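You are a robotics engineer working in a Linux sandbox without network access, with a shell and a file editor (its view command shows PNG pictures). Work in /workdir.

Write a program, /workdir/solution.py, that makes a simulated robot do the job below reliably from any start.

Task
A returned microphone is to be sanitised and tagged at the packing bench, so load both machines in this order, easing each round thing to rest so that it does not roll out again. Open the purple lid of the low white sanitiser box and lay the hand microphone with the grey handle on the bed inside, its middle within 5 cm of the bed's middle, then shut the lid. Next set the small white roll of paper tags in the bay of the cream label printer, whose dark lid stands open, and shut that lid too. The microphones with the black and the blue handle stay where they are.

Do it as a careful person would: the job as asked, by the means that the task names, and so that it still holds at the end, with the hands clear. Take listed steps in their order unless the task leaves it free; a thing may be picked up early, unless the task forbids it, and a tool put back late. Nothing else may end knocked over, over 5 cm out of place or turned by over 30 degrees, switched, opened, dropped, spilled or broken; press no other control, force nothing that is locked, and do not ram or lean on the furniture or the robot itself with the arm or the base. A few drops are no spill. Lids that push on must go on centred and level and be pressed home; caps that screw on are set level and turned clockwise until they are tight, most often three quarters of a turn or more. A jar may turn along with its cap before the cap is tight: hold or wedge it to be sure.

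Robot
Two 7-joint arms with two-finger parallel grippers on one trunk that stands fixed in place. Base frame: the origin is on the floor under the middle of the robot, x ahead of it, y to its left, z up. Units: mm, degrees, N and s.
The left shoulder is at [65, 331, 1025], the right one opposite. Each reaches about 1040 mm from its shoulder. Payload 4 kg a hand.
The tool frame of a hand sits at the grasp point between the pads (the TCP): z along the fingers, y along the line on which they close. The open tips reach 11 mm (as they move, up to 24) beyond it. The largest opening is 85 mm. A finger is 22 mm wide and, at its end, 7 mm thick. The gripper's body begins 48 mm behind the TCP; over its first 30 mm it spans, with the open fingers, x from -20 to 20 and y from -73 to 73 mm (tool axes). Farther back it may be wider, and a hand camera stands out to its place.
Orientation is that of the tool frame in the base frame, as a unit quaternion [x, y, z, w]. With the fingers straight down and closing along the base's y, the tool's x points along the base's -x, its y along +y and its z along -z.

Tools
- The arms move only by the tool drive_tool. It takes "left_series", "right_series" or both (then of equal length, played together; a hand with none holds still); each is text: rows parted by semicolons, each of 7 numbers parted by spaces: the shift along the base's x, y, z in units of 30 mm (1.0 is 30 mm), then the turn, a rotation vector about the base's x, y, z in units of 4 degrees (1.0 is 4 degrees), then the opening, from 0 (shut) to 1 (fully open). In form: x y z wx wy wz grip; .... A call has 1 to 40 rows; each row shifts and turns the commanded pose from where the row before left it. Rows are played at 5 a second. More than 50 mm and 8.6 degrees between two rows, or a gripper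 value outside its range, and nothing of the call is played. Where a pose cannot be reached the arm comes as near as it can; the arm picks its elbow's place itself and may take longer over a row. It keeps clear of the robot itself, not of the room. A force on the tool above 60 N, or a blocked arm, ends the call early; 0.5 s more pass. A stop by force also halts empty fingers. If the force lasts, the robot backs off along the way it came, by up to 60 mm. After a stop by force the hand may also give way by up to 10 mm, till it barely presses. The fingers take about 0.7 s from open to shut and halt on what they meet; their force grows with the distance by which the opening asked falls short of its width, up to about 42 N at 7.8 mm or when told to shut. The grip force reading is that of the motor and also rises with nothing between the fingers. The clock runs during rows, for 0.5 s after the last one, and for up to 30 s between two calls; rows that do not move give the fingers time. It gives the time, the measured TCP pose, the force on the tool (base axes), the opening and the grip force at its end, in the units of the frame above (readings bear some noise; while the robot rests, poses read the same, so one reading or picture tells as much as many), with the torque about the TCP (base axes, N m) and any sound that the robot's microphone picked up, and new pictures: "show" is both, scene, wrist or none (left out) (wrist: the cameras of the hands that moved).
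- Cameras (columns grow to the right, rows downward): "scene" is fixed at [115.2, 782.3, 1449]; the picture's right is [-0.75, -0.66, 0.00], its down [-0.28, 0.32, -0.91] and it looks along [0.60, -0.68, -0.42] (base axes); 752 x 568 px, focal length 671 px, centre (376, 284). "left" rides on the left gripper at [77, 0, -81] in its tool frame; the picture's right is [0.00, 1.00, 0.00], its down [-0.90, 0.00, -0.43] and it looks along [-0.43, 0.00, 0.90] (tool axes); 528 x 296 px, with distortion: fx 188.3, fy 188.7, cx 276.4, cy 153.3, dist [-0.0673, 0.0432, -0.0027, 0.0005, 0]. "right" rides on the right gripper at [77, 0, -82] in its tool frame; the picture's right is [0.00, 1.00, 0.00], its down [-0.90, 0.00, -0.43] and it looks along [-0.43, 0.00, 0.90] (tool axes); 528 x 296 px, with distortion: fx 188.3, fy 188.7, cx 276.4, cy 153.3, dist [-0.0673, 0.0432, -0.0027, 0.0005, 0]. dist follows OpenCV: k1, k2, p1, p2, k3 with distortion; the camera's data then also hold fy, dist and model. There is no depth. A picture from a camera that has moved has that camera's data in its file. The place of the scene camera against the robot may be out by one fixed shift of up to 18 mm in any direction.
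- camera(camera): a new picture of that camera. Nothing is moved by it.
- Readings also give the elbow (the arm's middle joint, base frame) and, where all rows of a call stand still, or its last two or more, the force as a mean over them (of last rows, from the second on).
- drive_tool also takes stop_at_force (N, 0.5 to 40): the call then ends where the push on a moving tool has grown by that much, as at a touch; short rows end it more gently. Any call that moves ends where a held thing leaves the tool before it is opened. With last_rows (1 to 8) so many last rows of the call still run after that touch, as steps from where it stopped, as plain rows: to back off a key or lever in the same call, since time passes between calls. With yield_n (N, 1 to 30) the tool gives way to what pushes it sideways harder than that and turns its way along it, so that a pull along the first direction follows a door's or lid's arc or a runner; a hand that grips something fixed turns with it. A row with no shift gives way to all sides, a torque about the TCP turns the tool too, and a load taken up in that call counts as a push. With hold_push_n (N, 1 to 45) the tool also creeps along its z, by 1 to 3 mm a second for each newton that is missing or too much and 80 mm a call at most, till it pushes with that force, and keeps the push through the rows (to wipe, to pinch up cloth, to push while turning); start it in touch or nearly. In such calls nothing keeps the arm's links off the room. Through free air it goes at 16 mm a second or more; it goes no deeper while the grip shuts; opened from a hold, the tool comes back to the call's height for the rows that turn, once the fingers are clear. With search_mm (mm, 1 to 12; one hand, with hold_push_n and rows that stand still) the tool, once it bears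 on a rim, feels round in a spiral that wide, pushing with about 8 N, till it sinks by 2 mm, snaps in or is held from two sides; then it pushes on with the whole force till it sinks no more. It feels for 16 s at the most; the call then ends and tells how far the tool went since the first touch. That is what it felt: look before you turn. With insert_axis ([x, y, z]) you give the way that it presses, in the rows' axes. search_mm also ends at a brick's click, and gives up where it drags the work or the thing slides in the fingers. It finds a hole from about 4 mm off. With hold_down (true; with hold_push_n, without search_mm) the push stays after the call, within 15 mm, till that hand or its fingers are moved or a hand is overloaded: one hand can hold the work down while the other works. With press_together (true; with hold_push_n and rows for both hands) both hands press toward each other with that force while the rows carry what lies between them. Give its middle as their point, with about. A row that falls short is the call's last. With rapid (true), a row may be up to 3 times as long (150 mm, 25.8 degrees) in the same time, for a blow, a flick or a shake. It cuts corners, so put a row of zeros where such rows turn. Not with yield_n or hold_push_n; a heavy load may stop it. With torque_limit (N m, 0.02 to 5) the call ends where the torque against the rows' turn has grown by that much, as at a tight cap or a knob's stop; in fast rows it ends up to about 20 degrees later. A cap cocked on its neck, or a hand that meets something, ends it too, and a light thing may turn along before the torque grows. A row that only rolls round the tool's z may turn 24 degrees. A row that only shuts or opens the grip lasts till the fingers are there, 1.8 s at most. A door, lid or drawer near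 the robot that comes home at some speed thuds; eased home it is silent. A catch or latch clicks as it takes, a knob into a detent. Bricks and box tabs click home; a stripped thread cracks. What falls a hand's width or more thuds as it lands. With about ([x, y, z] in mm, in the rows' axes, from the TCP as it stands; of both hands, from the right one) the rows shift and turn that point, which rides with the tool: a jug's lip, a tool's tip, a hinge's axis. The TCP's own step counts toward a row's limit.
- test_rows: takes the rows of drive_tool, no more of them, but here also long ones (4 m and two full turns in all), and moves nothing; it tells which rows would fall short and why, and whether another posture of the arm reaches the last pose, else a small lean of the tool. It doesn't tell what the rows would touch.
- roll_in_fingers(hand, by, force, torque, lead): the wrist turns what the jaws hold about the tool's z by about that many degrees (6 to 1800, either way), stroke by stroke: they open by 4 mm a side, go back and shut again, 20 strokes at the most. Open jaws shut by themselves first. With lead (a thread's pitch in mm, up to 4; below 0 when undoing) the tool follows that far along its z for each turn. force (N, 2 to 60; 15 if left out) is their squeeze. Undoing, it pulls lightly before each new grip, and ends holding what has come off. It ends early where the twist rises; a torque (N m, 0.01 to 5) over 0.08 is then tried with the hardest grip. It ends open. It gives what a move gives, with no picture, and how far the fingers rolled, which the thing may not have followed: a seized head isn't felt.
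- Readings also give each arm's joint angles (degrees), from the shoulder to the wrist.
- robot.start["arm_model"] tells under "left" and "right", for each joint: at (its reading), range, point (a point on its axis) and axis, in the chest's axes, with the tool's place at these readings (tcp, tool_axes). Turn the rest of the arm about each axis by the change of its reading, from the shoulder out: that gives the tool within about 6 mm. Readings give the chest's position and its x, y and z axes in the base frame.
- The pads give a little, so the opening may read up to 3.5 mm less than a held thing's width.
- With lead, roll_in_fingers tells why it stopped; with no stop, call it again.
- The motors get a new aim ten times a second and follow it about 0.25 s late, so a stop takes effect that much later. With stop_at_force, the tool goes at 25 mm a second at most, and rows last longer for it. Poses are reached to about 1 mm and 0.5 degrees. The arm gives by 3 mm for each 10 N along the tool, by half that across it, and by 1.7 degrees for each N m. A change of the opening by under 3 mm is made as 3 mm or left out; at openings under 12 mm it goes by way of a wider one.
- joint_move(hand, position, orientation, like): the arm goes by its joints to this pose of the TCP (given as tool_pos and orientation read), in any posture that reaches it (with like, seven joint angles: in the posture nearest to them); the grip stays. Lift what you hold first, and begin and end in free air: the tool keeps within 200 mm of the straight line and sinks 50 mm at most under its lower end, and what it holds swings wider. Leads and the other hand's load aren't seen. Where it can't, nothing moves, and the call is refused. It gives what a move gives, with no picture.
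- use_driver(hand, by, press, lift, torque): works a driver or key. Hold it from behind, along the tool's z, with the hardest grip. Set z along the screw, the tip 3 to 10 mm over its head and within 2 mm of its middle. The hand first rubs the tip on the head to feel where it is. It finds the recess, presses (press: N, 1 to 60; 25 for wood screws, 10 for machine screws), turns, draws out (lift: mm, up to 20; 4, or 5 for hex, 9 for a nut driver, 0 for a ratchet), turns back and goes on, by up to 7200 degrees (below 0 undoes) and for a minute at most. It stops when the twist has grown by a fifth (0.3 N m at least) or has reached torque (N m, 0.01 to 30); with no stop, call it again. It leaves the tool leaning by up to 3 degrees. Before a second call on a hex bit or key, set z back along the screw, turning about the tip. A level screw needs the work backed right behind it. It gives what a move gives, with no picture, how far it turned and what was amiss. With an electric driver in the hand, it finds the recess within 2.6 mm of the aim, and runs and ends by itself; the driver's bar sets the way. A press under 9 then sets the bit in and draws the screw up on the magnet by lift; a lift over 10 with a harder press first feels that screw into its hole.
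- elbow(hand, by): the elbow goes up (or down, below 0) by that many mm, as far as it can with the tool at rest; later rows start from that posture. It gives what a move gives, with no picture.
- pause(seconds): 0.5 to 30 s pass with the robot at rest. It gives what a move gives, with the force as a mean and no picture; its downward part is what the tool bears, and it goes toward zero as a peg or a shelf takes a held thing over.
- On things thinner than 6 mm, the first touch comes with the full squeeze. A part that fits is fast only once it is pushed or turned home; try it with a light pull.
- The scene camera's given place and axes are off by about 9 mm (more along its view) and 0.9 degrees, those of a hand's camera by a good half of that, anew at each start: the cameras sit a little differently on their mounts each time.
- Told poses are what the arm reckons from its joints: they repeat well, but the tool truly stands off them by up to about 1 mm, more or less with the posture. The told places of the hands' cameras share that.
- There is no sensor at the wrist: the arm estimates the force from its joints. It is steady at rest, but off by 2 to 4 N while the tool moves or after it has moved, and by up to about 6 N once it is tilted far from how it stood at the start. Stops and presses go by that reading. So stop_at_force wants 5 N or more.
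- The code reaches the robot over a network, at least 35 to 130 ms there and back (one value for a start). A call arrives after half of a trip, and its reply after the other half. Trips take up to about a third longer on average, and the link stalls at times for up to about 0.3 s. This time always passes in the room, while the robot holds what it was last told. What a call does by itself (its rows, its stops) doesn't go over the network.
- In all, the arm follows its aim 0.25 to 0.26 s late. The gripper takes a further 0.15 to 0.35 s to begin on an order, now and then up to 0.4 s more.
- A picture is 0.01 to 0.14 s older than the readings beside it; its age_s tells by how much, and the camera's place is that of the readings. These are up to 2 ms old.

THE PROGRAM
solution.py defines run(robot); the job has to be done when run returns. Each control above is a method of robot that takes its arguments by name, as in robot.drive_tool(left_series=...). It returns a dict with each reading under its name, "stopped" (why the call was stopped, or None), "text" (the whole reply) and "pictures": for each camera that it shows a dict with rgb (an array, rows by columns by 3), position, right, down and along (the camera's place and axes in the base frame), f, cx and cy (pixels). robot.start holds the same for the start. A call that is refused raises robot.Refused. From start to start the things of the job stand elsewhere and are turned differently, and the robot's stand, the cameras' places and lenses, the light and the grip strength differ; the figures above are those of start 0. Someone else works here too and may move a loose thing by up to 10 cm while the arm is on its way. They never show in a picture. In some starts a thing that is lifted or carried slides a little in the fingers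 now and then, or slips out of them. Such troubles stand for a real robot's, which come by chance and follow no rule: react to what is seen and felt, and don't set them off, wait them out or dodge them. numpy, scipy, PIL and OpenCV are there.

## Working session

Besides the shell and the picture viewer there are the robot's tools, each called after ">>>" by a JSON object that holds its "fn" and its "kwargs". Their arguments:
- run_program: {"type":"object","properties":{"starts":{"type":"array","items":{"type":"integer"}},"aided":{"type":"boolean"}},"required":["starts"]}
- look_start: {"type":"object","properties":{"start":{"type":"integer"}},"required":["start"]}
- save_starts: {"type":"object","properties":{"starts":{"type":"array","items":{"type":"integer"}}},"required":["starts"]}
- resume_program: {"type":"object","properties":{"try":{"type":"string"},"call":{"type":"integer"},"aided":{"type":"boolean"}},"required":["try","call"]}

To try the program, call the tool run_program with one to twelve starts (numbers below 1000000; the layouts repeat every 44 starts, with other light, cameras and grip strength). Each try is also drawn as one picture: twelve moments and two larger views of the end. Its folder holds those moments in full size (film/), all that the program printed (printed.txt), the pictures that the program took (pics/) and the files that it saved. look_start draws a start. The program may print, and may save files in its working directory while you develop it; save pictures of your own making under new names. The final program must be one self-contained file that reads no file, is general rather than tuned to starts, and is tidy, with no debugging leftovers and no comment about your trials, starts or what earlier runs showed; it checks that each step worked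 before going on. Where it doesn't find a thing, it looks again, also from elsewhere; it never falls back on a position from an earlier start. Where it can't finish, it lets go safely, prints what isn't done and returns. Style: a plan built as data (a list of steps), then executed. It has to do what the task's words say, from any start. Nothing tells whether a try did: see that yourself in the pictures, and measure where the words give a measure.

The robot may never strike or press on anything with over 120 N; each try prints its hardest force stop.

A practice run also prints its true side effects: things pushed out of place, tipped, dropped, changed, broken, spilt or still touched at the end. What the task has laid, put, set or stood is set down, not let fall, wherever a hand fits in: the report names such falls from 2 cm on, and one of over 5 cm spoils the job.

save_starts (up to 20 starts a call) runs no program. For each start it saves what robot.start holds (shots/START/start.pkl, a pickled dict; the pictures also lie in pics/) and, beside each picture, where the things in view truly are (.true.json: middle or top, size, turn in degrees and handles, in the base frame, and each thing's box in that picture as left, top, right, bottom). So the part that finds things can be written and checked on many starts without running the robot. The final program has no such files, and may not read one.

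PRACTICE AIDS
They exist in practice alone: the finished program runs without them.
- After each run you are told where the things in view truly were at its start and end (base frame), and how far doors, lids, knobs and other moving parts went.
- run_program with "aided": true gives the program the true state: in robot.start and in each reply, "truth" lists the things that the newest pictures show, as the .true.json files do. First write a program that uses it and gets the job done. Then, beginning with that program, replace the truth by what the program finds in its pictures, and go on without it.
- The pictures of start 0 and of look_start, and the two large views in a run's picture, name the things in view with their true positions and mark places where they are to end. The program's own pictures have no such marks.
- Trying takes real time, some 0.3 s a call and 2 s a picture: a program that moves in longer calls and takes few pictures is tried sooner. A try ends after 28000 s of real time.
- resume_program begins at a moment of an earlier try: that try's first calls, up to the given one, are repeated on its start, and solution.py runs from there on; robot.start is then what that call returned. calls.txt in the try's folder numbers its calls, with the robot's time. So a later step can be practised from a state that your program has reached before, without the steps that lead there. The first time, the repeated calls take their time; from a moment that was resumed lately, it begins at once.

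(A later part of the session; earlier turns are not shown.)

>>> {"fn": "run_program", "kwargs": {"starts": [90,92,94,95,96,97,98,99,100,101], "aided": true}}

```text
start 90: the program ran to its end; ended at 309 s after 138 calls; force stops 0; side effects: none; picture: runs/011_start90/film.png
truly, at the start (base frame, mm): microphone sanitiser lid middle [879.0, 410.0, 966.0], turned to -0.0 degrees (shut 0.0, open 100.0); hand microphone middle [676.0, 392.0, 902.0], turned -94.0 degrees; tag roll middle [615.0, -39.0, 895.0], turned -178.0 degrees; label printer roll bay top [900.0, -130.0, 942.0], turned -90.0 degrees; label printer lid middle [986.0, -130.0, 992.0], turned to 100.0 degrees (shut 0.0, open 100.0); battery pack middle [500.0, 90.0, 890.0], turned -80.0 degrees; uncrimped badge middle [510.0, -270.0, 883.0], turned -90.0 degrees; battery pack middle [500.0, 200.0, 890.0], turned -90.0 degrees; field recorder record key middle [626.0, 95.0, 917.0], slid to -0.0 (shut 0.0, open 3.0); uncrimped badge middle [510.0, -340.0, 883.0], turned -90.0 degrees; hand microphone middle [490.0, 431.0, 902.0], turned -80.0 degrees; field recorder  switch middle [619.0, 160.0, 919.0], turned to -7.0 degrees (shut -7.0, open 7.0)
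truly, at the end (base frame, mm): microphone sanitiser lid middle [879.0, 410.0, 966.0], turned to -0.0 degrees (shut 0.0, open 100.0); tag roll middle [899.0, -131.0, 957.0], turned 169.0 degrees; label printer roll bay top [900.0, -130.0, 942.0], turned -90.0 degrees; label printer lid middle [897.0, -130.0, 971.0], turned to -0.0 degrees (shut 0.0, open 100.0); battery pack middle [500.0, 200.0, 890.0], turned -90.0 degrees; uncrimped badge middle [510.0, -270.0, 883.0], turned -90.0 degrees; uncrimped badge middle [510.0, -340.0, 883.0], turned -90.0 degrees; hand microphone middle [490.0, 431.0, 902.0], turned -80.0 degrees; field recorder  switch middle [619.0, 160.0, 919.0], turned to -7.0 degrees (shut -7.0, open 7.0); battery pack middle [500.0, 90.0, 890.0], turned -80.0 degrees; uncrimped badge middle [510.0, -410.0, 883.0], turned -90.0 degrees; badge press lever middle [758.0, -370.0, 1120.0], turned to -42.0 degrees (shut -42.0, open 0.0); hand microphone middle [560.0, 441.0, 902.0], turned -85.0 degrees; field recorder record key middle [626.0, 95.0, 917.0], slid to -0.0 (shut 0.0, open 3.0); field recorder battery lid middle [731.0, 123.0, 936.0], turned to -0.0 degrees (shut 0.0, open 100.0); field recorder middle [707.0, 121.0, 904.0], turned -86.0 degrees
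truly, parts that move: microphone sanitiser lid turns from 0 (shut) to 100 (open) degrees: -0 at the start, -0 to 97 on the way, -0 at the end; label printer lid turns from 0 (shut) to 100 (open) degrees: 100 at the start, -0 to 100 on the way, -0 at the end; field recorder record key slides from 0 (shut) to 3 (open) mm: -0 at the start, -0 to -0 on the way, -0 at the end; field recorder  switch turns from -7 (shut) to 7 (open) degrees: -7 at the start, -7 to -7 on the way, -7 at the end; field recorder battery lid turns from 0 (shut) to 100 (open) degrees: -0 at the start, -0 to -0 on the way, -0 at the end; badge press lever turns from -42 (shut) to 0 (open) degrees: -42 at the start, -42 to -42 on the way, -42 at the end; microphone sanitiser start key slides from 0 (shut) to 3 (open) mm: -0 at the start, -0 to -0 on the way, -0 at the end; microphone sanitiser power switch turns from -7 (shut) to 7 (open) degrees: -7 at the start, -7 to -7 on the way, -7 at the end
Could not lay the grey microphone on the bed: the fingers met something on the way down.
Could not lay the grey microphone on the bed: the left hand fell 19 mm and 0 degrees short.
Could not set the tag roll in the bay: it slipped out of the right hand.
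Both machines are loaded and shut.

start 92: the program ran to its end; ended at 228 s after 100 calls; force stops 0; side effects: none; picture: runs/011_start92/film.png
truly, at the start (base frame, mm): microphone sanitiser lid middle [876.0, -367.0, 966.0], turned to -0.0 degrees (shut 0.0, open 100.0); hand microphone middle [729.0, -162.0, 902.0], turned -135.0 degrees; tag roll middle [260.0, -532.0, 895.0], turned 83.0 degrees; label printer roll bay top [509.0, -764.0, 942.0], turned -135.0 degrees; label printer lid middle [570.0, -825.0, 992.0], turned to 100.0 degrees (shut 0.0, open 100.0); field recorder record key middle [474.0, -410.0, 917.0], slid to -0.0 (shut 0.0, open 3.0); battery pack middle [382.0, -325.0, 890.0], turned -125.0 degrees; label printer power switch middle [463.0, -640.0, 944.0], turned to -7.0 degrees (shut -7.0, open 7.0); label printer print key middle [403.0, -686.0, 942.0], slid to -0.0 (shut 0.0, open 3.0); field recorder  switch middle [516.0, -360.0, 919.0], turned to -7.0 degrees (shut -7.0, open 7.0); battery pack middle [460.0, -247.0, 890.0], turned -135.0 degrees; field recorder battery lid middle [568.0, -465.0, 936.0], turned to -0.0 degrees (shut 0.0, open 100.0); uncrimped badge middle [134.0, -587.0, 883.0], turned -135.0 degrees; hand microphone middle [616.0, -77.0, 902.0], turned -125.0 degrees; field recorder middle [550.0, -449.0, 904.0], turned -131.0 degrees; badge press lever middle [239.0, -833.0, 1120.0], turned to -42.0 degrees (shut -42.0, open 0.0)
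truly, at the end (base frame, mm): microphone sanitiser lid middle [876.0, -367.0, 966.0], turned to -0.0 degrees (shut 0.0, open 100.0); microphone sanitiser bed top [877.0, -368.0, 920.0], turned -135.0 degrees; label printer roll bay top [509.0, -764.0, 942.0], turned -135.0 degrees; label printer lid middle [507.0, -762.0, 971.0], turned to -0.0 degrees (shut 0.0, open 100.0); battery pack middle [460.0, -247.0, 890.0], turned -135.0 degrees; field recorder  switch middle [516.0, -360.0, 919.0], turned to -7.0 degrees (shut -7.0, open 7.0); battery pack middle [382.0, -325.0, 890.0], turned -125.0 degrees; field recorder record key middle [474.0, -410.0, 917.0], slid to -0.0 (shut 0.0, open 3.0); field recorder battery lid middle [568.0, -465.0, 936.0], turned to -0.0 degrees (shut 0.0, open 100.0); field recorder middle [550.0, -449.0, 904.0], turned -131.0 degrees; hand microphone middle [616.0, -77.0, 902.0], turned -125.0 degrees; hand microphone middle [673.0, -120.0, 902.0], turned -130.0 degrees; microphone sanitiser start key middle [746.0, -336.0, 922.0], slid to -0.0 (shut 0.0, open 3.0)
truly, parts that move: microphone sanitiser lid turns from 0 (shut) to 100 (open) degrees: -0 at the start, -0 to 97.6 on the way, -0 at the end; label printer lid turns from 0 (shut) to 100 (open) degrees: 100 at the start, -0 to 100 on the way, -0 at the end; field recorder record key slides from 0 (shut) to 3 (open) mm: -0 at the start, -0 to -0 on the way, -0 at the end; label printer power switch turns from -7 (shut) to 7 (open) degrees: -7 at the start, -7 to -7 on the way, -7 at the end; label printer print key slides from 0 (shut) to 3 (open) mm: -0 at the start, -0 to -0 on the way, -0 at the end; field recorder  switch turns from -7 (shut) to 7 (open) degrees: -7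 at the start, -7 to -7 on the way, -7 at the end; field recorder battery lid turns from 0 (shut) to 100 (open) degrees: -0 at the start, -0 to -0 on the way, -0 at the end; badge press lever turns from -42 (shut) to 0 (open) degrees: -42 at the start, -42 to -42 on the way, -42 at the end
Both machines are loaded and shut.

start 94: the program ran to its end; ended at 267 s after 114 calls; force stops 0; side effects: none; picture: runs/011_start94/film.png
truly, at the start (base frame, mm): microphone sanitiser lid middle [879.0, 460.0, 966.0], turned to -0.0 degrees (shut 0.0, open 100.0); hand microphone middle [637.0, 527.0, 902.0], turned 83.0 degrees; tag roll middle [550.0, 27.0, 895.0], turned 160.0 degrees; label printer roll bay top [900.0, -80.0, 942.0], turned -90.0 degrees; label printer lid middle [986.0, -80.0, 992.0], turned to 100.0 degrees (shut 0.0, open 100.0); battery pack middle [500.0, 140.0, 890.0], turned -80.0 degrees; uncrimped badge middle [510.0, -220.0, 883.0], turned -90.0 degrees; field recorder record key middle [626.0, 145.0, 917.0], slid to -0.0 (shut 0.0, open 3.0); field recorder  switch middle [619.0, 210.0, 919.0], turned to -7.0 degrees (shut -7.0, open 7.0); battery pack middle [500.0, 250.0, 890.0], turned -90.0 degrees; label printer print key middle [770.0, -100.0, 942.0], slid to -0.0 (shut 0.0, open 3.0); label printer power switch middle [780.0, -25.0, 944.0], turned to -7.0 degrees (shut -7.0, open 7.0); uncrimped badge middle [510.0, -290.0, 883.0], turned -90.0 degrees; badge press lever middle [758.0, -320.0, 1120.0], turned to -42.0 degrees (shut -42.0, open 0.0); field recorder battery lid middle [731.0, 173.0, 936.0], turned to -0.0 degrees (shut 0.0, open 100.0); field recorder middle [707.0, 171.0, 904.0], turned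 -86.0 degrees
truly, at the end (base frame, mm): microphone sanitiser lid middle [879.0, 460.0, 966.0], turned to -0.0 degrees (shut 0.0, open 100.0); tag roll middle [900.0, -77.0, 957.0], turned 140.0 degrees; label printer roll bay top [901.0, -79.0, 942.0], turned -90.0 degrees; label printer lid middle [897.0, -79.0, 971.0], turned to -0.0 degrees (shut 0.0, open 100.0); battery pack middle [500.0, 250.0, 890.0], turned -90.0 degrees; uncrimped badge middle [510.0, -220.0, 883.0], turned -90.0 degrees; uncrimped badge middle [510.0, -290.0, 883.0], turned -90.0 degrees; battery pack middle [500.0, 140.0, 890.0], turned -80.0 degrees; field recorder  switch middle [619.0, 210.0, 919.0], turned to -7.0 degrees (shut -7.0, open 7.0); uncrimped badge middle [510.0, -360.0, 883.0], turned -90.0 degrees; badge press lever middle [758.0, -320.0, 1120.0], turned to -42.0 degrees (shut -42.0, open 0.0); field recorder record key middle [626.0, 145.0, 917.0], slid to -0.0 (shut 0.0, open 3.0); hand microphone middle [490.0, 481.0, 902.0], turned -80.0 degrees; hand microphone middle [560.0, 491.0, 902.0], turned -85.0 degrees; field recorder middle [707.0, 171.0, 904.0], turned -86.0 degrees; field recorder battery lid middle [731.0, 173.0, 936.0], turned to -0.0 degrees (shut 0.0, open 100.0)
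truly, parts that move: microphone sanitiser lid turns from 0 (shut) to 100 (open) degrees: -0 at the start, -0 to 96.4 on the way, -0 at the end; label printer lid turns from 0 (shut) to 100 (open) degrees: 100 at the start, -0 to 100 on the way, -0 at the end; field recorder record key slides from 0 (shut) to 3 (open) mm: -0 at the start, -0 to -0 on the way, -0 at the end; field recorder  switch turns from -7 (shut) to 7 (open) degrees: -7 at the start, -7 to -7 on the way, -7 at the end; label printer print key slides from 0 (shut) to 3 (open) mm: -0 at the start, -0 to -0 on the way, -0 at the end; label printer power switch turns from -7 (shut) to 7 (open) degrees: -7 at the start, -7 to -7 on the way, -7 at the end; badge press lever turns from -42 (shut) to 0 (open) degrees: -42 at the start, -42 to -42 on the way, -42 at the end; field recorder battery lid turns from 0 (shut) to 100 (open) degrees: -0 at the start, -0 to -0 on the way, -0 at the end
Could not lay the grey microphone on the bed: the grey microphone is no longer where it was seen.
Both machines are loaded and shut.

start 95: the program ran to its end; ended at 235 s after 101 calls; force stops 0; side effects: none; picture: runs/011_start95/film.png
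truly, at the start (base frame, mm): microphone sanitiser lid middle [879.0, 410.0, 966.0], turned to -0.0 degrees (shut 0.0, open 100.0); hand microphone middle [630.0, 451.0, 902.0], turned -90.0 degrees; tag roll middle [524.0, -42.0, 895.0], turned -124.0 degrees; label printer roll bay top [900.0, -130.0, 942.0], turned -90.0 degrees; label printer lid middle [986.0, -130.0, 992.0], turned to 100.0 degrees (shut 0.0, open 100.0); battery pack middle [500.0, 200.0, 890.0], turned -90.0 degrees; hand microphone middle [490.0, 431.0, 902.0], turned -80.0 degrees; battery pack middle [500.0, 90.0, 890.0], turned -80.0 degrees; hand microphone middle [560.0, 441.0, 902.0], turned -85.0 degrees; field recorder  switch middle [619.0, 160.0, 919.0], turned to -7.0 degrees (shut -7.0, open 7.0); uncrimped badge middle [510.0, -270.0, 883.0], turned -90.0 degrees; field recorder record key middle [626.0, 95.0, 917.0], slid to -0.0 (shut 0.0, open 3.0); uncrimped badge middle [510.0, -340.0, 883.0], turned -90.0 degrees; field recorder middle [707.0, 121.0, 904.0], turned -86.0 degrees
truly, at the end (base frame, mm): microphone sanitiser lid middle [879.0, 410.0, 966.0], turned to -0.0 degrees (shut 0.0, open 100.0); tag roll middle [899.0, -129.0, 957.0], turned -144.0 degrees; label printer roll bay top [900.0, -130.0, 942.0], turned -90.0 degrees; label printer lid middle [897.0, -130.0, 971.0], turned to -0.0 degrees (shut 0.0, open 100.0); battery pack middle [500.0, 200.0, 890.0], turned -90.0 degrees; uncrimped badge middle [510.0, -270.0, 883.0], turned -90.0 degrees; uncrimped badge middle [510.0, -340.0, 883.0], turned -90.0 degrees; hand microphone middle [490.0, 431.0, 902.0], turned -80.0 degrees; field recorder  switch middle [619.0, 160.0, 919.0], turned to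 -7.0 degrees (shut -7.0, open 7.0); battery pack middle [500.0, 90.0, 890.0], turned -80.0 degrees; uncrimped badge middle [510.0, -410.0, 883.0], turned -90.0 degrees; badge press lever middle [758.0, -370.0, 1120.0], turned to -42.0 degrees (shut -42.0, open 0.0); hand microphone middle [560.0, 441.0, 902.0], turned -85.0 degrees; field recorder record key middle [626.0, 95.0, 917.0], slid to -0.0 (shut 0.0, open 3.0); field recorder battery lid middle [731.0, 123.0, 936.0], turned to -0.0 degrees (shut 0.0, open 100.0); field recorder middle [707.0, 121.0, 904.0], turned -86.0 degrees
truly, parts that move: microphone sanitiser lid turns from 0 (shut) to 100 (open) degrees: -0 at the start, -0 to 98.2 on the way, -0 at the end; label printer lid turns from 0 (shut) to 100 (open) degrees: 100 at the start, -0 to 100 on the way, -0 at the end; field recorder  switch turns from -7 (shut) to 7 (open) degrees: -7 at the start, -7 to -7 on the way, -7 at the end; field recorder record key slides from 0 (shut) to 3 (open) mm: -0 at the start, -0 to -0 on the way, -0 at the end; field recorder battery lid turns from 0 (shut) to 100 (open) degrees: -0 at the start, -0 to -0 on the way, -0 at the end; badge press lever turns from -42 (shut) to 0 (open) degrees: -42 at the start, -42 to -42 on the way, -42 at the end; microphone sanitiser start key slides from 0 (shut) to 3 (open) mm: -0 at the start, -0 to -0 on the way, -0 at the end; microphone sanitiser power switch turns from -7 (shut) to 7 (open) degrees: -7 at the start, -7 to -7 on the way, -7 at the end
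Both machines are loaded and shut.

start 96: the program ran to its end; ended at 271 s after 116 calls; force stops 0; side effects: none; picture: runs/011_start96/film.png
truly, at the start (base frame, mm): microphone sanitiser lid middle [367.0, 876.0, 966.0], turned to -0.0 degrees (shut 0.0, open 100.0); hand microphone middle [162.0, 729.0, 902.0], turned -45.0 degrees; tag roll middle [532.0, 234.0, 895.0], turned -159.0 degrees; label printer roll bay top [764.0, 509.0, 942.0], turned -45.0 degrees; label printer lid middle [825.0, 570.0, 992.0], turned to 100.0 degrees (shut 0.0, open 100.0); field recorder  switch middle [360.0, 516.0, 919.0], turned to -7.0 degrees (shut -7.0, open 7.0); field recorder record key middle [410.0, 474.0, 917.0], slid to -0.0 (shut 0.0, open 3.0); battery pack middle [325.0, 382.0, 890.0], turned -35.0 degrees; battery pack middle [247.0, 460.0, 890.0], turned -45.0 degrees; field recorder battery lid middle [465.0, 568.0, 936.0], turned to -0.0 degrees (shut 0.0, open 100.0); field recorder middle [449.0, 550.0, 904.0], turned -41.0 degrees; uncrimped badge middle [587.0, 134.0, 883.0], turned -45.0 degrees; uncrimped badge middle [636.0, 85.0, 883.0], turned -45.0 degrees; label printer power switch middle [640.0, 463.0, 944.0], turned to -7.0 degrees (shut -7.0, open 7.0); microphone sanitiser start key middle [336.0, 746.0, 922.0], slid to -0.0 (shut 0.0, open 3.0); uncrimped badge middle [686.0, 35.0, 883.0], turned -45.0 degrees
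truly, at the end (base frame, mm): microphone sanitiser lid middle [367.0, 876.0, 966.0], turned to -0.0 degrees (shut 0.0, open 100.0); label printer roll bay top [764.0, 509.0, 942.0], turned -45.0 degrees; label printer lid middle [762.0, 507.0, 971.0], turned to -0.0 degrees (shut 0.0, open 100.0); battery pack middle [325.0, 382.0, 890.0], turned -35.0 degrees; field recorder record key middle [410.0, 474.0, 917.0], slid to -0.0 (shut 0.0, open 3.0); uncrimped badge middle [587.0, 134.0, 883.0], turned -45.0 degrees; field recorder  switch middle [360.0, 516.0, 919.0], turned to -7.0 degrees (shut -7.0, open 7.0); label printer power switch middle [640.0, 463.0, 944.0], turned to -7.0 degrees (shut -7.0, open 7.0); label printer print key middle [686.0, 403.0, 942.0], slid to -0.0 (shut 0.0, open 3.0); battery pack middle [247.0, 460.0, 890.0], turned -45.0 degrees; field recorder battery lid middle [465.0, 568.0, 936.0], turned to -0.0 degrees (shut 0.0, open 100.0); field recorder middle [449.0, 550.0, 904.0], turned -41.0 degrees; uncrimped badge middle [636.0, 85.0, 883.0], turned -45.0 degrees; badge press lever middle [833.0, 239.0, 1120.0], turned to -42.0 degrees (shut -42.0, open 0.0)
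truly, parts that move: microphone sanitiser lid turns from 0 (shut) to 100 (open) degrees: -0 at the start, -0 to 97.1 on the way, -0 at the end; label printer lid turns from 0 (shut) to 100 (open) degrees: 100 at the start, -0 to 100 on the way, -0 at the end; field recorder  switch turns from -7 (shut) to 7 (open) degrees: -7 at the start, -7 to -7 on the way, -7 at the end; field recorder record key slides from 0 (shut) to 3 (open) mm: -0 at the start, -0 to -0 on the way, -0 at the end; field recorder battery lid turns from 0 (shut) to 100 (open) degrees: -0 at the start, -0 to -0 on the way, -0 at the end; label printer power switch turns from -7 (shut) to 7 (open) degrees: -7 at the start, -7 to -7 on the way, -7 at the end; microphone sanitiser start key slides from 0 (shut) to 3 (open) mm: -0 at the start, -0 to -0 on the way, -0 at the end; label printer print key slides from 0 (shut) to 3 (open) mm: -0 at the start, -0 to -0 on the way, -0 at the end
Could not lay the grey microphone on the bed: the grey microphone is no longer where it was seen.
Both machines are loaded and shut.

start 97: the program ran to its end; ended at 238 s after 101 calls; force stops 0; side effects: none; picture: runs/011_start97/film.png
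truly, at the start (base frame, mm): microphone sanitiser lid middle [879.0, 410.0, 966.0], turned to -0.0 degrees (shut 0.0, open 100.0); hand microphone middle [688.0, 416.0, 902.0], turned 89.0 degrees; tag roll middle [562.0, -53.0, 895.0], turned 31.0 degrees; label printer roll bay top [900.0, -130.0, 942.0], turned -90.0 degrees; label printer lid middle [986.0, -130.0, 992.0], turned to 100.0 degrees (shut 0.0, open 100.0); battery pack middle [500.0, 200.0, 890.0], turned -90.0 degrees; hand microphone middle [490.0, 431.0, 902.0], turned -80.0 degrees; battery pack middle [500.0, 90.0, 890.0], turned -80.0 degrees; hand microphone middle [560.0, 441.0, 902.0], turned -85.0 degrees; field recorder  switch middle [619.0, 160.0, 919.0], turned to -7.0 degrees (shut -7.0, open 7.0); uncrimped badge middle [510.0, -270.0, 883.0], turned -90.0 degrees; field recorder record key middle [626.0, 95.0, 917.0], slid to -0.0 (shut 0.0, open 3.0); uncrimped badge middle [510.0, -340.0, 883.0], turned -90.0 degrees; field recorder middle [707.0, 121.0, 904.0], turned -86.0 degrees
truly, at the end (base frame, mm): microphone sanitiser lid middle [879.0, 410.0, 966.0], turned to -0.0 degrees (shut 0.0, open 100.0); tag roll middle [899.0, -128.0, 957.0], turned 11.0 degrees; label printer roll bay top [900.0, -130.0, 942.0], turned -90.0 degrees; label printer lid middle [897.0, -130.0, 971.0], turned to -0.0 degrees (shut 0.0, open 100.0); battery pack middle [500.0, 200.0, 890.0], turned -90.0 degrees; uncrimped badge middle [510.0, -270.0, 883.0], turned -90.0 degrees; uncrimped badge middle [510.0, -340.0, 883.0], turned -90.0 degrees; hand microphone middle [490.0, 431.0, 902.0], turned -80.0 degrees; field recorder  switch middle [619.0, 160.0, 919.0], turned to -7.0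 degrees (shut -7.0, open 7.0); battery pack middle [500.0, 90.0, 890.0], turned -80.0 degrees; uncrimped badge middle [510.0, -410.0, 883.0], turned -90.0 degrees; badge press lever middle [758.0, -370.0, 1120.0], turned to -42.0 degrees (shut -42.0, open 0.0); hand microphone middle [560.0, 441.0, 902.0], turned -85.0 degrees; field recorder record key middle [626.0, 95.0, 917.0], slid to -0.0 (shut 0.0, open 3.0); field recorder middle [707.0, 121.0, 904.0], turned -86.0 degrees; field recorder battery lid middle [731.0, 123.0, 936.0], turned to -0.0 degrees (shut 0.0, open 100.0)
truly, parts that move: microphone sanitiser lid turns from 0 (shut) to 100 (open) degrees: -0 at the start, -0 to 97.4 on the way, -0 at the end; label printer lid turns from 0 (shut) to 100 (open) degrees: 100 at the start, -0 to 100 on the way, -0 at the end; field recorder  switch turns from -7 (shut) to 7 (open) degrees: -7 at the start, -7 to -7 on the way, -7 at the end; field recorder record key slides from 0 (shut) to 3 (open) mm: -0 at the start, -0 to -0 on the way, -0 at the end; field recorder battery lid turns from 0 (shut) to 100 (open) degrees: -0 at the start, -0 to -0 on the way, -0 at the end; badge press lever turns from -42 (shut) to 0 (open) degrees: -42 at the start, -42 to -42 on the way, -42 at the end; microphone sanitiser start key slides from 0 (shut) to 3 (open) mm: -0 at the start, -0 to -0 on the way, -0 at the end; microphone sanitiser power switch turns from -7 (shut) to 7 (open) degrees: -7 at the start, -7 to -7 on the way, -7 at the end
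Both machines are loaded and shut.

start 98: the program ran to its end; ended at 258 s after 117 calls; force stops 0; side effects: none; picture: runs/011_start98/film.png
truly, at the start (base frame, mm): microphone sanitiser lid middle [879.0, 410.0, 966.0], turned to -0.0 degrees (shut 0.0, open 100.0); hand microphone middle [667.0, 344.0, 902.0], turned -79.0 degrees; tag roll middle [527.0, -178.0, 895.0], turned 72.0 degrees; label printer roll bay top [900.0, -130.0, 942.0], turned -90.0 degrees; label printer lid middle [986.0, -130.0, 992.0], turned to 100.0 degrees (shut 0.0, open 100.0); battery pack middle [500.0, 90.0, 890.0], turned -80.0 degrees; uncrimped badge middle [510.0, -270.0, 883.0], turned -90.0 degrees; foam windscreen middle [530.0, 720.0, 912.0]; field recorder record key middle [626.0, 95.0, 917.0], slid to -0.0 (shut 0.0, open 3.0); hand microphone middle [490.0, 431.0, 902.0], turned -80.0 degrees; battery pack middle [500.0, 200.0, 890.0], turned -90.0 degrees; field recorder  switch middle [619.0, 160.0, 919.0], turned to -7.0 degrees (shut -7.0, open 7.0); uncrimped badge middle [510.0, -340.0, 883.0], turned -90.0 degrees; hand microphone middle [560.0, 441.0, 902.0], turned -85.0 degrees
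truly, at the end (base frame, mm): microphone sanitiser lid middle [879.0, 410.0, 966.0], turned to -0.0 degrees (shut 0.0, open 100.0); tag roll middle [901.0, -129.0, 957.0], turned 72.0 degrees; label printer roll bay top [900.0, -130.0, 942.0], turned -90.0 degrees; label printer lid middle [897.0, -130.0, 971.0], turned to -0.0 degrees (shut 0.0, open 100.0); battery pack middle [500.0, 200.0, 890.0], turned -90.0 degrees; uncrimped badge middle [510.0, -270.0, 883.0], turned -90.0 degrees; uncrimped badge middle [510.0, -340.0, 883.0], turned -90.0 degrees; hand microphone middle [490.0, 431.0, 902.0], turned -80.0 degrees; field recorder  switch middle [619.0, 160.0, 919.0], turned to -7.0 degrees (shut -7.0, open 7.0); battery pack middle [500.0, 90.0, 890.0], turned -80.0 degrees; uncrimped badge middle [510.0, -410.0, 883.0], turned -90.0 degrees; badge press lever middle [758.0, -370.0, 1120.0], turned to -42.0 degrees (shut -42.0, open 0.0); hand microphone middle [560.0, 441.0, 902.0], turned -85.0 degrees; field recorder record key middle [626.0, 95.0, 917.0], slid to -0.0 (shut 0.0, open 3.0); field recorder middle [707.0, 121.0, 904.0], turned -86.0 degrees; field recorder battery lid middle [731.0, 123.0, 936.0], turned to -0.0 degrees (shut 0.0, open 100.0)
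truly, parts that move: microphone sanitiser lid turns from 0 (shut) to 100 (open) degrees: -0 at the start, -0 to 98.2 on the way, -0 at the end; label printer lid turns from 0 (shut) to 100 (open) degrees: 100 at the start, -0 to 100 on the way, -0 at the end; field recorder record key slides from 0 (shut) to 3 (open) mm: -0 at the start, -0 to -0 on the way, -0 at the end; field recorder  switch turns from -7 (shut) to 7 (open) degrees: -7 at the start, -7 to -7 on the way, -7 at the end; field recorder battery lid turns from 0 (shut) to 100 (open) degrees: -0 at the start, -0 to -0 on the way, -0 at the end; badge press lever turns from -42 (shut) to 0 (open) degrees: -42 at the start, -42 to -42 on the way, -42 at the end; microphone sanitiser start key slides from 0 (shut) to 3 (open) mm: -0 at the start, -0 to -0 on the way, -0 at the end; microphone sanitiser power switch turns from -7 (shut) to 7 (open) degrees: -7 at the start, -7 to -7 on the way, -7 at the end
Could not set the tag roll in the bay: it slipped out of the right hand.
Both machines are loaded and shut.

start 99: the program ran to its end; ended at 233 s after 101 calls; force stops 0; side effects: none; picture: runs/011_start99/film.png
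truly, at the start (base frame, mm): microphone sanitiser lid middle [879.0, 410.0, 966.0], turned to -0.0 degrees (shut 0.0, open 100.0); hand microphone middle [630.0, 451.0, 902.0], turned -90.0 degrees; tag roll middle [592.0, -144.0, 895.0], turned 37.0 degrees; label printer roll bay top [900.0, -130.0, 942.0], turned -90.0 degrees; label printer lid middle [986.0, -130.0, 992.0], turned to 100.0 degrees (shut 0.0, open 100.0); battery pack middle [500.0, 90.0, 890.0], turned -80.0 degrees; uncrimped badge middle [510.0, -270.0, 883.0], turned -90.0 degrees; battery pack middle [500.0, 200.0, 890.0], turned -90.0 degrees; uncrimped badge middle [510.0, -340.0, 883.0], turned -90.0 degrees; hand microphone middle [490.0, 431.0, 902.0], turned -80.0 degrees; field recorder record key middle [626.0, 95.0, 917.0], slid to -0.0 (shut 0.0, open 3.0); field recorder  switch middle [619.0, 160.0, 919.0], turned to -7.0 degrees (shut -7.0, open 7.0)
truly, at the end (base frame, mm): microphone sanitiser lid middle [879.0, 410.0, 966.0], turned to -0.0 degrees (shut 0.0, open 100.0); tag roll middle [899.0, -131.0, 957.0], turned 27.0 degrees; label printer roll bay top [900.0, -130.0, 942.0], turned -90.0 degrees; label printer lid middle [897.0, -130.0, 971.0], turned to -0.0 degrees (shut 0.0, open 100.0); battery pack middle [500.0, 200.0, 890.0], turned -90.0 degrees; uncrimped badge middle [510.0, -270.0, 883.0], turned -90.0 degrees; uncrimped badge middle [510.0, -340.0, 883.0], turned -90.0 degrees; hand microphone middle [490.0, 431.0, 902.0], turned -80.0 degrees; field recorder  switch middle [619.0, 160.0, 919.0], turned to -7.0 degrees (shut -7.0, open 7.0); battery pack middle [500.0, 90.0, 890.0], turned -80.0 degrees; uncrimped badge middle [510.0, -410.0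, 883.0], turned -90.0 degrees; badge press lever middle [758.0, -370.0, 1120.0], turned to -42.0 degrees (shut -42.0, open 0.0); hand microphone middle [560.0, 441.0, 902.0], turned -85.0 degrees; field recorder record key middle [626.0, 95.0, 917.0], slid to -0.0 (shut 0.0, open 3.0); field recorder middle [707.0, 121.0, 904.0], turned -86.0 degrees; field recorder battery lid middle [731.0, 123.0, 936.0], turned to -0.0 degrees (shut 0.0, open 100.0)
truly, parts that move: microphone sanitiser lid turns from 0 (shut) to 100 (open) degrees: -0 at the start, -0 to 97.5 on the way, -0 at the end; label printer lid turns from 0 (shut) to 100 (open) degrees: 100 at the start, -0 to 100 on the way, -0 at the end; field recorder record key slides from 0 (shut) to 3 (open) mm: -0 at the start, -0 to -0 on the way, -0 at the end; field recorder  switch turns from -7 (shut) to 7 (open) degrees: -7 at the start, -7 to -7 on the way, -7 at the end; field recorder battery lid turns from 0 (shut) to 100 (open) degrees: -0 at the start, -0 to -0 on the way, -0 at the end; badge press lever turns from -42 (shut) to 0 (open) degrees: -42 at the start, -42 to -42 on the way, -42 at the end; microphone sanitiser start key slides from 0 (shut) to 3 (open) mm: -0 at the start, -0 to -0 on the way, -0 at the end; microphone sanitiser power switch turns from -7 (shut) to 7 (open) degrees: -7 at the start, -7 to -7 on the way, -7 at the end
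Both machines are loaded and shut.

start 100: the program ran to its end; ended at 231 s after 101 calls; force stops 0; side effects: none; picture: runs/011_start100/film.png
truly, at the start (base frame, mm): microphone sanitiser lid middle [879.0, 460.0, 966.0], turned to -0.0 degrees (shut 0.0, open 100.0); hand microphone middle [630.0, 501.0, 902.0], turned -90.0 degrees; tag roll middle [523.0, -110.0, 895.0], turned -14.0 degrees; label printer roll bay top [900.0, -80.0, 942.0], turned -90.0 degrees; label printer lid middle [986.0, -80.0, 992.0], turned to 100.0 degrees (shut 0.0, open 100.0); uncrimped badge middle [510.0, -220.0, 883.0], turned -90.0 degrees; battery pack middle [500.0, 140.0, 890.0], turned -80.0 degrees; battery pack middle [500.0, 250.0, 890.0], turned -90.0 degrees; uncrimped badge middle [510.0, -290.0, 883.0], turned -90.0 degrees; field recorder record key middle [626.0, 145.0, 917.0], slid to -0.0 (shut 0.0, open 3.0); field recorder  switch middle [619.0, 210.0, 919.0], turned to -7.0 degrees (shut -7.0, open 7.0); uncrimped badge middle [510.0, -360.0, 883.0], turned -90.0 degrees; hand microphone middle [490.0, 481.0, 902.0], turned -80.0 degrees
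truly, at the end (base frame, mm): microphone sanitiser lid middle [879.0, 460.0, 966.0], turned to -0.0 degrees (shut 0.0, open 100.0); tag roll middle [899.0, -81.0, 957.0], turned -24.0 degrees; label printer roll bay top [900.0, -80.0, 942.0], turned -90.0 degrees; label printer lid middle [897.0, -80.0, 971.0], turned to -0.0 degrees (shut 0.0, open 100.0); battery pack middle [500.0, 250.0, 890.0], turned -90.0 degrees; uncrimped badge middle [510.0, -220.0, 883.0], turned -90.0 degrees; uncrimped badge middle [510.0, -290.0, 883.0], turned -90.0 degrees; battery pack middle [500.0, 140.0, 890.0], turned -80.0 degrees; field recorder  switch middle [619.0, 210.0, 919.0], turned to -7.0 degrees (shut -7.0, open 7.0); uncrimped badge middle [510.0, -360.0, 883.0], turned -90.0 degrees; badge press lever middle [758.0, -320.0, 1120.0], turned to -42.0 degrees (shut -42.0, open 0.0); field recorder record key middle [626.0, 145.0, 917.0], slid to -0.0 (shut 0.0, open 3.0); hand microphone middle [490.0, 481.0, 902.0], turned -80.0 degrees; hand microphone middle [560.0, 491.0, 902.0], turned -85.0 degrees; field recorder middle [707.0, 171.0, 904.0], turned -86.0 degrees; field recorder battery lid middle [731.0, 173.0, 936.0], turned to -0.0 degrees (shut 0.0, open 100.0)
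truly, parts that move: microphone sanitiser lid turns from 0 (shut) to 100 (open) degrees: -0 at the start, -0 to 96.7 on the way, -0 at the end; label printer lid turns from 0 (shut) to 100 (open) degrees: 100 at the start, -0 to 100 on the way, -0 at the end; field recorder record key slides from 0 (shut) to 3 (open) mm: -0 at the start, -0 to -0 on the way, -0 at the end; field recorder  switch turns from -7 (shut) to 7 (open) degrees: -7 at the start, -7 to -7 on the way, -7 at the end; field recorder battery lid turns from 0 (shut) to 100 (open) degrees: -0 at the start, -0 to -0 on the way, -0 at the end; badge press lever turns from -42 (shut) to 0 (open) degrees: -42 at the start, -42 to -42 on the way, -42 at the end; microphone sanitiser start key slides from 0 (shut) to 3 (open) mm: -0 at the start, -0 to -0 on the way, -0 at the end; microphone sanitiser power switch turns from -7 (shut) to 7 (open) degrees: -7 at the start, -7 to -7 on the way, -7 at the end
Both machines are loaded and shut.

start 101: the program ran to its end; ended at 388 s after 166 calls; force stops 0; side effects: none; picture: runs/011_start101/film.png
truly, at the start (base frame, mm): microphone sanitiser lid middle [879.0, 460.0, 966.0], turned to -0.0 degrees (shut 0.0, open 100.0); hand microphone middle [630.0, 501.0, 902.0], turned -90.0 degrees; tag roll middle [548.0, -114.0, 895.0], turned 33.0 degrees; label printer roll bay top [900.0, -80.0, 942.0], turned -90.0 degrees; label printer lid middle [986.0, -80.0, 992.0], turned to 100.0 degrees (shut 0.0, open 100.0); battery pack middle [500.0, 250.0, 890.0], turned -90.0 degrees; battery pack middle [500.0, 140.0, 890.0], turned -80.0 degrees; uncrimped badge middle [510.0, -220.0, 883.0], turned -90.0 degrees;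 hand microphone middle [490.0, 481.0, 902.0], turned -80.0 degrees; field recorder  switch middle [619.0, 210.0, 919.0], turned to -7.0 degrees (shut -7.0, open 7.0); uncrimped badge middle [510.0, -290.0, 883.0], turned -90.0 degrees; field recorder record key middle [626.0, 145.0, 917.0], slid to -0.0 (shut 0.0, open 3.0); hand microphone middle [560.0, 491.0, 902.0], turned -85.0 degrees; uncrimped badge middle [510.0, -360.0, 883.0], turned -90.0 degrees; field recorder middle [707.0, 171.0, 904.0], turned -86.0 degrees; field recorder battery lid middle [731.0, 173.0, 936.0], turned to -0.0 degrees (shut 0.0, open 100.0)
truly, at the end (base frame, mm): microphone sanitiser lid middle [879.0, 460.0, 966.0], turned to -0.0 degrees (shut 0.0, open 100.0); tag roll middle [899.0, -78.0, 957.0], turned 28.0 degrees; label printer roll bay top [900.0, -80.0, 942.0], turned -90.0 degrees; label printer lid middle [897.0, -80.0, 971.0], turned to -0.0 degrees (shut 0.0, open 100.0); battery pack middle [500.0, 250.0, 890.0], turned -90.0 degrees; uncrimped badge middle [510.0, -220.0, 883.0], turned -90.0 degrees; uncrimped badge middle [510.0, -290.0, 883.0], turned -90.0 degrees; battery pack middle [500.0, 140.0, 890.0], turned -80.0 degrees; field recorder  switch middle [619.0, 210.0, 919.0], turned to -7.0 degrees (shut -7.0, open 7.0); uncrimped badge middle [510.0, -360.0, 883.0], turned -90.0 degrees; badge press lever middle [758.0, -320.0, 1120.0], turned to -42.0 degrees (shut -42.0, open 0.0); field recorder record key middle [626.0, 145.0, 917.0], slid to -0.0 (shut 0.0, open 3.0); hand microphone middle [490.0, 481.0, 902.0], turned -80.0 degrees; hand microphone middle [560.0, 491.0, 902.0], turned -85.0 degrees; field recorder middle [707.0, 171.0, 904.0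], turned -86.0 degrees; field recorder battery lid middle [731.0, 173.0, 936.0], turned to -0.0 degrees (shut 0.0, open 100.0)
truly, parts that move: microphone sanitiser lid turns from 0 (shut) to 100 (open) degrees: -0 at the start, -0 to 97.4 on the way, -0 at the end; label printer lid turns from 0 (shut) to 100 (open) degrees: 100 at the start, -0 to 100 on the way, -0 at the end; field recorder  switch turns from -7 (shut) to 7 (open) degrees: -7 at the start, -7 to -7 on the way, -7 at the end; field recorder record key slides from 0 (shut) to 3 (open) mm: -0 at the start, -0 to -0 on the way, -0 at the end; field recorder battery lid turns from 0 (shut) to 100 (open) degrees: -0 at the start, -0 to -0 on the way, -0 at the end; badge press lever turns from -42 (shut) to 0 (open) degrees: -42 at the start, -42 to -42 on the way, -42 at the end; microphone sanitiser start key slides from 0 (shut) to 3 (open) mm: -0 at the start, -0 to -0 on the way, -0 at the end; microphone sanitiser power switch turns from -7 (shut) to 7 (open) degrees: -7 at the start, -7 to -7 on the way, -7 at the end
Could not lay the grey microphone on the bed: the grey microphone is no longer where it was seen.
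Could not lay the grey microphone on the bed: it slipped out of the left hand.
Could not shut the sanitiser's lid: the sanitiser and its lid cannot be made out.
Could not open the sanitiser's lid: the sanitiser and its lid cannot be made out.
Both machines are loaded and shut.
```

```bash
cd /workdir; python dev/sum.py 011; short(){ sed 's/ j [-0-9 ]*el [-0-9 ]*//' | cut -c1-${1:-200}; }; echo; sed -n '/choose\|grip hold/,$p' runs/011_start90/log.txt | head -44 | cut -c1-210; echo; grep -E "measure|spot|Could|calib|sight" runs/011_start101/log.txt | head -32 | cut -c1-200
```

```text
90 meas9 min0.84 ang1 S:0.94e2 STOP:take [the fingers met something on the way down.] S:0.88e3 [the left hand fell 19 mm and 0 degrees short.] S:0.90e3 f:0.91m8 S:0.85e2 S:0.98e0 STOP:put [it slipped out of the right hand.] S:0.96e1 S:0.92e1 push:thud BOTH
92 meas9 min0.75 ang1 S:0.96e2 f:1.00m6 S:0.94e3 S:1.00e1 S:0.95e1 BOTH
94 meas9 min0.78 ang1 S:0.87e2 f:0.00m2 [the grey microphone is no longer where it was se] S:0.96e2 S:0.93e2 S:0.99e1 S:0.90e1 push:thud BOTH
95 meas9 min0.85 ang1 S:0.96e1 S:0.93e1 S:0.99e0 S:0.89e1 push:thud BOTH
96 meas9 min0.75 ang3 S:0.88e2 f:0.34m4 [the grey microphone is no longer where it was se] S:0.84e2 S:0.94e2 S:1.00e2 S:0.92e3 push:thud BOTH
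97 meas9 min0.67 ang1 S:0.96e1 S:0.90e1 S:1.00e2 S:0.93e1 push:thud BOTH
98 meas9 min0.60 ang1 S:0.90e2 S:0.93e2 S:1.00e0 STOP:put [it slipped out of the right hand.] S:1.00e1 S:0.92e0 BOTH
99 meas9 min0.85 ang2 S:0.93e1 f:0.97m6 S:0.96e0 S:1.00e1 S:0.90e1 BOTH
100 meas9 min0.78 ang2 S:0.88e3 S:0.91e1 S:1.00e1 S:0.91e1 BOTH
101 meas20 min0.43 ang44 S:0.92e2 f:0.19m1 [the grey microphone is no longer where it was se] S:0.87e1 STOP:put [it slipped out of the left hand.] S:0.91e1 f:0.81m6 S:0.87e1 [the sanitiser and its lid cannot be made out.] [the sanitiser and its lid cannot be made out.] S:none/0.91 S:0.89e1 S:1.00e1 f:1.00m7 S:0.95e2 push:thud BOTH

   grip hold 15.0 0.0 12.7 take lean 0 hd 86 cost 1.6 put lean 28 hd 90 cost 4.5 cpu 0.7
#23 t74 ld load.take p 621.4 377.0 1039.8 F -1 -0 0 w 85.1 0 j 18 42 53 58 -32 93 -62 el 334 251 1334  
#24 t76 ld load.take p 671.4 376.7 990.2 F -2 -0 1 w 50.4 0 j 14 51 52 50 -38 93 -64 el 381 260 1288  
#25 pic 8 left load.take.follow
   follow 1.00 0.74 moved 1.5 at 675.1 392.3 902.0 yaw -95 tilt 0 ERR -0.2 -0.9 0.0 yaw -1 true tilt 1
#26 t79 ld load.take p 674.7 374.0 942.7 F -2 -2 1 w 50.4 0 j 15 52 50 57 -38 84 -60 el 383 249 1283 stopped in row 7 (left hand): the force on the tool changed by as much as w 
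Could not lay the grey microphone on the bed: the fingers met something on the way down.
#27 t80 ld withdraw.let_go.grip p 674.7 374.0 942.2 F -1 -2 0 w 60.4 0 j 15 52 50 57 -38 84 -60 el 383 249 1282  
#28 t82 ld withdraw.let_go p 674.1 375.0 992.2 F -1 -1 -1 w 60.4 0 j 14 50 50 50 -36 91 -62 el 376 261 1294  
#29 t85 ld withdraw p 420.5 250.6 1199.4 F 2 -4 1 w 60.4 0 j 52 -26 8 121 52 52 -66 el -48 478 1404  
#30 t88 lj withdraw.unwind p 420.4 250.1 1200.3 F -0 -5 2 w 60.4 0 j 5 -27 -14 120 19 35 -32 el -130 353 1400  
#31 t89 rd withdraw p 420.2 -249.9 1199.4 F 1 0 -0 w 85.1 0 j 4 -27 -15 120 19 35 -31 el -131 -350 1399  
#32 t90 rj withdraw.unwind p 420.2 -249.9 1199.4 F 1 0 -1 w 85.1 0 j 4 -27 -15 120 19 35 -31 el -131 -350 1399  
#33 t92 ld load.search p 505.5 409.1 1128.9 F -1 -4 1 w 85.1 0 j 14 1 30 96 -8 59 18 el 71 334 1445  
#34 pic 9 left load.search
   sight at 689.6 441.0 902.0 yaw -93 tilt 0 ERR 1.1 -2.4 0.0 yaw 2 true tilt 1 cpu 4.4 | 0.98(559 440 902)q-0.49 h-0.03 0.88(690 441 902)q-0.22 h-0.08 0.86(489 430 902)q-0.28 h-0.44 0.80(684 442 916)q-0.22 h-0
   grip hold 15.0 1.8 12.5 take lean 8 hd 86 cost 4.0 put lean 28 hd 90 cost 4.5 cpu 0.7
#35 t100 ld load.take p 649.5 426.4 1039.6 F -3 -2 0 w 85.1 0 j 0 53 39 28 -28 112 -68 el 400 337 1273  
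#36 t102 ld load.take p 687.2 425.9 1001.6 F -3 0 -1 w 50.4 0 j -6 64 36 7 -32 118 -75 el 438 375 1205  {'left hand out of reach, approached as far as the arm can': 'row 4 (row 4: joint 6 at its end (1 is at th
Could not lay the grey microphone on the bed: the left hand fell 19 mm and 0 degrees short.
#37 t103 ld withdraw.let_go.grip p 687.2 425.8 1001.5 F -2 0 -1 w 60.4 0 j -6 64 36 8 -32 118 -75 el 438 375 1205  
#38 t104 ld withdraw.let_go p 687.2 425.6 1002.8 F -2 0 -1 w 60.4 0 j -6 64 36 7 -32 118 -76 el 438 376 1204  {'left hand out of reach, approached as far as the arm can': 'row 1 (row 1: joint 6 at its end (1 is
#39 t109 ld withdraw p 420.7 249.2 1197.7 F 2 -4 1 w 60.4 0 j 28 -25 -4 121 39 42 -52 el -95 420 1405  
#40 t110 lj withdraw.unwind p 420.4 249.8 1199.5 F 1 -4 2 w 60.4 0 j 5 -27 -15 120 20 35 -33 el -130 352 1400  
#41 t111 rd withdraw p 420.2 -250.1 1200.5 F -0 0 -2 w 85.1 0 j 4 -27 -15 120 18 35 -31 el -131 -351 1399  
#42 t112 rj withdraw.unwind p 420.2 -250.2 1200.4 F -0 0 -2 w 85.1 0 j 4 -27 -15 120 18 35 -31 el -131 -351 1399  
#43 t114 ld load.search p 505.7 409.5 1128.6 F 0 -2 -0 w 85.1 0 j 15 1 30 96 -8 60 18 el 72 333 1445  
#44 pic 10 left load.search
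   sight at 689.3 440.8 902.0 yaw -93 tilt 0 ERR 1.3 -2.6 0.0 yaw 2 true tilt 1 cpu 4.3 | 0.98(559 440 902)q-0.49 h-0.02 0.90(689 441 902)q-0.22 h-0.08 0.85(489 430 902)q-0.28 h-0.44 0.46(663 187 942)q-0.20 h0.
   grip hold 15.0 0.9 12.6 take lean 4 hd 86 cost 2.0 put lean 28 hd 90 cost 4.5 cpu 0.7
#45 t122 ld load.take p 644.7 425.8 1039.4 F -2 -1 -0 w 85.1 0 j 4 48 41 40 -28 102 -65 el 375 316 1304  
#46 t124 ld load.take p 694.8 425.3 989.9 F -1 -1 0 w 50.4 0 j -1 58 38 26 -31 104 -69 el 419 340 1245  
#47 pic 11 left load.take.follow
   follow 0.98 0.74 moved 2.0 at 691.2 441.7 902.0 yaw -95 tilt 0 ERR 0.3 -0.8 0.0 yaw -0 true tilt 1
#48 t128 ld load.take p 690.3 427.9 915.7 F -2 -1 -0 w 50.4 0 j 4 58 40 43 -31 91 -63 el 419 313 1244  
#49 pic 12 left load.take.follow
   follow 1.00 0.73 moved 0.2 at 691.4 441.7 902.0 yaw -95 tilt 0 ERR 0.3 -0.6 0.0 yaw -0 true tilt 1
#50 t130 ld load.take.grip p 690.1 427.5 915.6 F -3 -2 0 w 31.2 36 j 4 58 40 42 -31 91 -63 el 419 313 1244  
#51 t132 ld load.put p 690.4 428.0 987.9 F -2 0 -4 w 31.2 37 j 0 57 39 30 -31 102 -66 el 414 334 1252  
#52 t135 ld load.put p 872.8 395.7 987.0 F -1 -1 -2 w 30.4 36 j 3 60 39 31 -41 68 -73 el 425 317 1235  
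#53 pic 13 left load.put
   follow 0.91 0.53 moved 8.2 at 876.0 408.8 982.6 yaw -87 tilt 34 ERR 0.1 -3.0 9.6 yaw 2 true tilt 40
#54 t137 ld load.put p 863.1 398.4 961.2 F 1 -3 1 w 29.6 34 j -2 59 32 37 -47 67 -64 el 422 349 1239  
#55 t138 ld load.put p 863.4 398.7 954.9 F 1 -2 1 w 29.6 35 j -2 59 31 37 -47 66 -64 el 423 349 1238 stopped in row 6 (left hand): the force on the tool changed by as much as w 

   spot sanitiser 0.72 948.8 474.7 0.7 1.5 ERR 8.8 14.7 0.7 1.5 cpu 2.9
   spot sanitiser 0.41 961.9 -142.0 -3.6 1.3 ERR 21.9 -602.0 -3.6 1.3 cpu 2.9
   spot sanitiser 0.48 942.2 464.4 1.3 5.3 ERR 2.2 4.4 1.3 5.3 cpu 0.4
   calibrated 940.9 459.9 0.4 0.1 ERR 0.9 -0.1 0.4 0.1 mount 0.89 2.18 7.92 -0.32 0.22 0.00
   measure sanitiser 0.97 941.0 459.9 0.5 -0.0 ERR 1.0 -0.1 0.5 -0.0 cpu 0.6
   measure sanitiser 0.89 941.4 459.7 0.5 96.7 ERR 1.4 -0.3 0.5 -0.6 cpu 0.6
   sight at 629.5 499.5 902.0 yaw -89 tilt 0 ERR 1.5 -0.5 -0.0 yaw 1 true tilt 1 cpu 4.6 | 0.92(630 499 902)q-0.19 h-0.08 0.83(561 490 902)q-0.52 h-0.02 0.80(491 479 902)q-0.29 h-0.44 0.41(664 237 942
Could not lay the grey microphone on the bed: the grey microphone is no longer where it was seen.
   sight at 675.3 502.1 902.0 yaw -81 tilt 0 ERR 0.8 -0.9 0.0 yaw 2 true tilt 1 cpu 4.8 | 0.91(561 489 902)q-0.48 h-0.01 0.87(675 502 902)q-0.20 h-0.07 0.81(491 479 902)q-0.28 h-0.44 0.45(555 490 918)
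Could not lay the grey microphone on the bed: it slipped out of the left hand.
   sight at 671.1 500.0 902.0 yaw -81 tilt 0 ERR 0.8 -1.1 0.0 yaw 2 true tilt 1 cpu 4.3 | 0.91(671 500 902)q-0.20 h-0.09 0.87(561 489 902)q-0.51 h-0.02 0.80(491 479 902)q-0.29 h-0.44 0.68(561 491 916)
   sight at 877.2 461.9 942.0 yaw -91 tilt 0 ERR 1.2 -0.8 0.0 yaw 1 true tilt 1 cpu 4.6 | 0.87(877 462 942)q-0.18 h-0.09 0.57(936 449 901)q-0.06 h-0.01 0.47(894 449 902)q-0.23 h-0.08 0.41(999 422 942)
   measure sanitiser 0.92 940.9 459.7 0.5 96.8 ERR 0.9 -0.3 0.5 -0.6 cpu 0.6
   measure sanitiser 0.44 941.0 459.6 0.5 86.7 ERR 1.0 -0.4 0.5 43.5 cpu 0.6
   spot sanitiser 0.54 940.9 459.6 0.5 96.9 ERR 0.9 -0.4 0.5 53.7 cpu 0.4
   measure sanitiser 0.44 941.0 459.6 0.5 86.7 ERR 1.0 -0.4 0.5 43.5 cpu 0.6
   measure sanitiser 0.52 941.1 460.0 0.5 66.5 ERR 1.1 -0.0 0.5 23.3 cpu 0.4
   spot sanitiser 0.69 941.1 459.9 0.5 94.1 ERR 1.1 -0.1 0.5 50.9 cpu 0.4
   measure sanitiser 0.52 941.1 460.0 0.5 66.5 ERR 1.1 0.0 0.5 23.3 cpu 0.6
Could not shut the sanitiser's lid: the sanitiser and its lid cannot be made out.
   measure sanitiser 0.50 940.8 459.2 0.3 84.0 ERR 0.8 -0.8 0.3 40.8 cpu 0.6
   spot sanitiser 0.53 940.8 459.6 0.4 95.8 ERR 0.8 -0.4 0.4 52.6 cpu 0.4
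   measure sanitiser 0.50 940.8 459.2 0.3 84.0 ERR 0.8 -0.8 0.3 40.8 cpu 0.5
   measure sanitiser 0.43 941.0 460.4 0.5 67.0 ERR 1.0 0.4 0.5 23.8 cpu 0.5
   spot sanitiser 0.69 940.9 460.1 0.4 94.5 ERR 0.9 0.1 0.4 51.3 cpu 0.4
   measure sanitiser 0.45 941.0 460.5 0.5 67.0 ERR 1.0 0.5 0.5 23.8 cpu 0.5
Could not open the sanitiser's lid: the sanitiser and its lid cannot be made out.
   measure sanitiser 0.82 940.9 460.0 0.5 43.6 ERR 0.9 -0.0 0.5 0.4 cpu 0.5
   measure sanitiser 0.89 940.9 460.0 0.5 96.3 ERR 0.9 -0.0 0.5 -0.5 cpu 0.6
   sight None true [([878.0, 463.0, 942.0], -92.0, 1), ([490.0, 481.0, 902.0], -80.0, 1), ([560.0, 491.0, 902.0], -85.0, 1)] cpu 4.1 | 0.91(561 490 902)q-0.48 h-0.01 0.91(490 478 894)q-0.28 h-0.44 0.4
   sight at 877.5 462.2 942.0 yaw -91 tilt 0 ERR 0.8 -0.5 0.0 yaw 1 true tilt 1 cpu 4.8 | 0.89(878 462 942)q-0.19 h-0.09 0.53(938 529 890)q-0.10 h-0.34 0.50(903 498 902)q-0.04 h-0.30 0.47(884 487 922)
   measure sanitiser 0.89 940.7 460.2 0.6 96.3 ERR 0.7 0.2 0.6 -0.5 cpu 0.6
```

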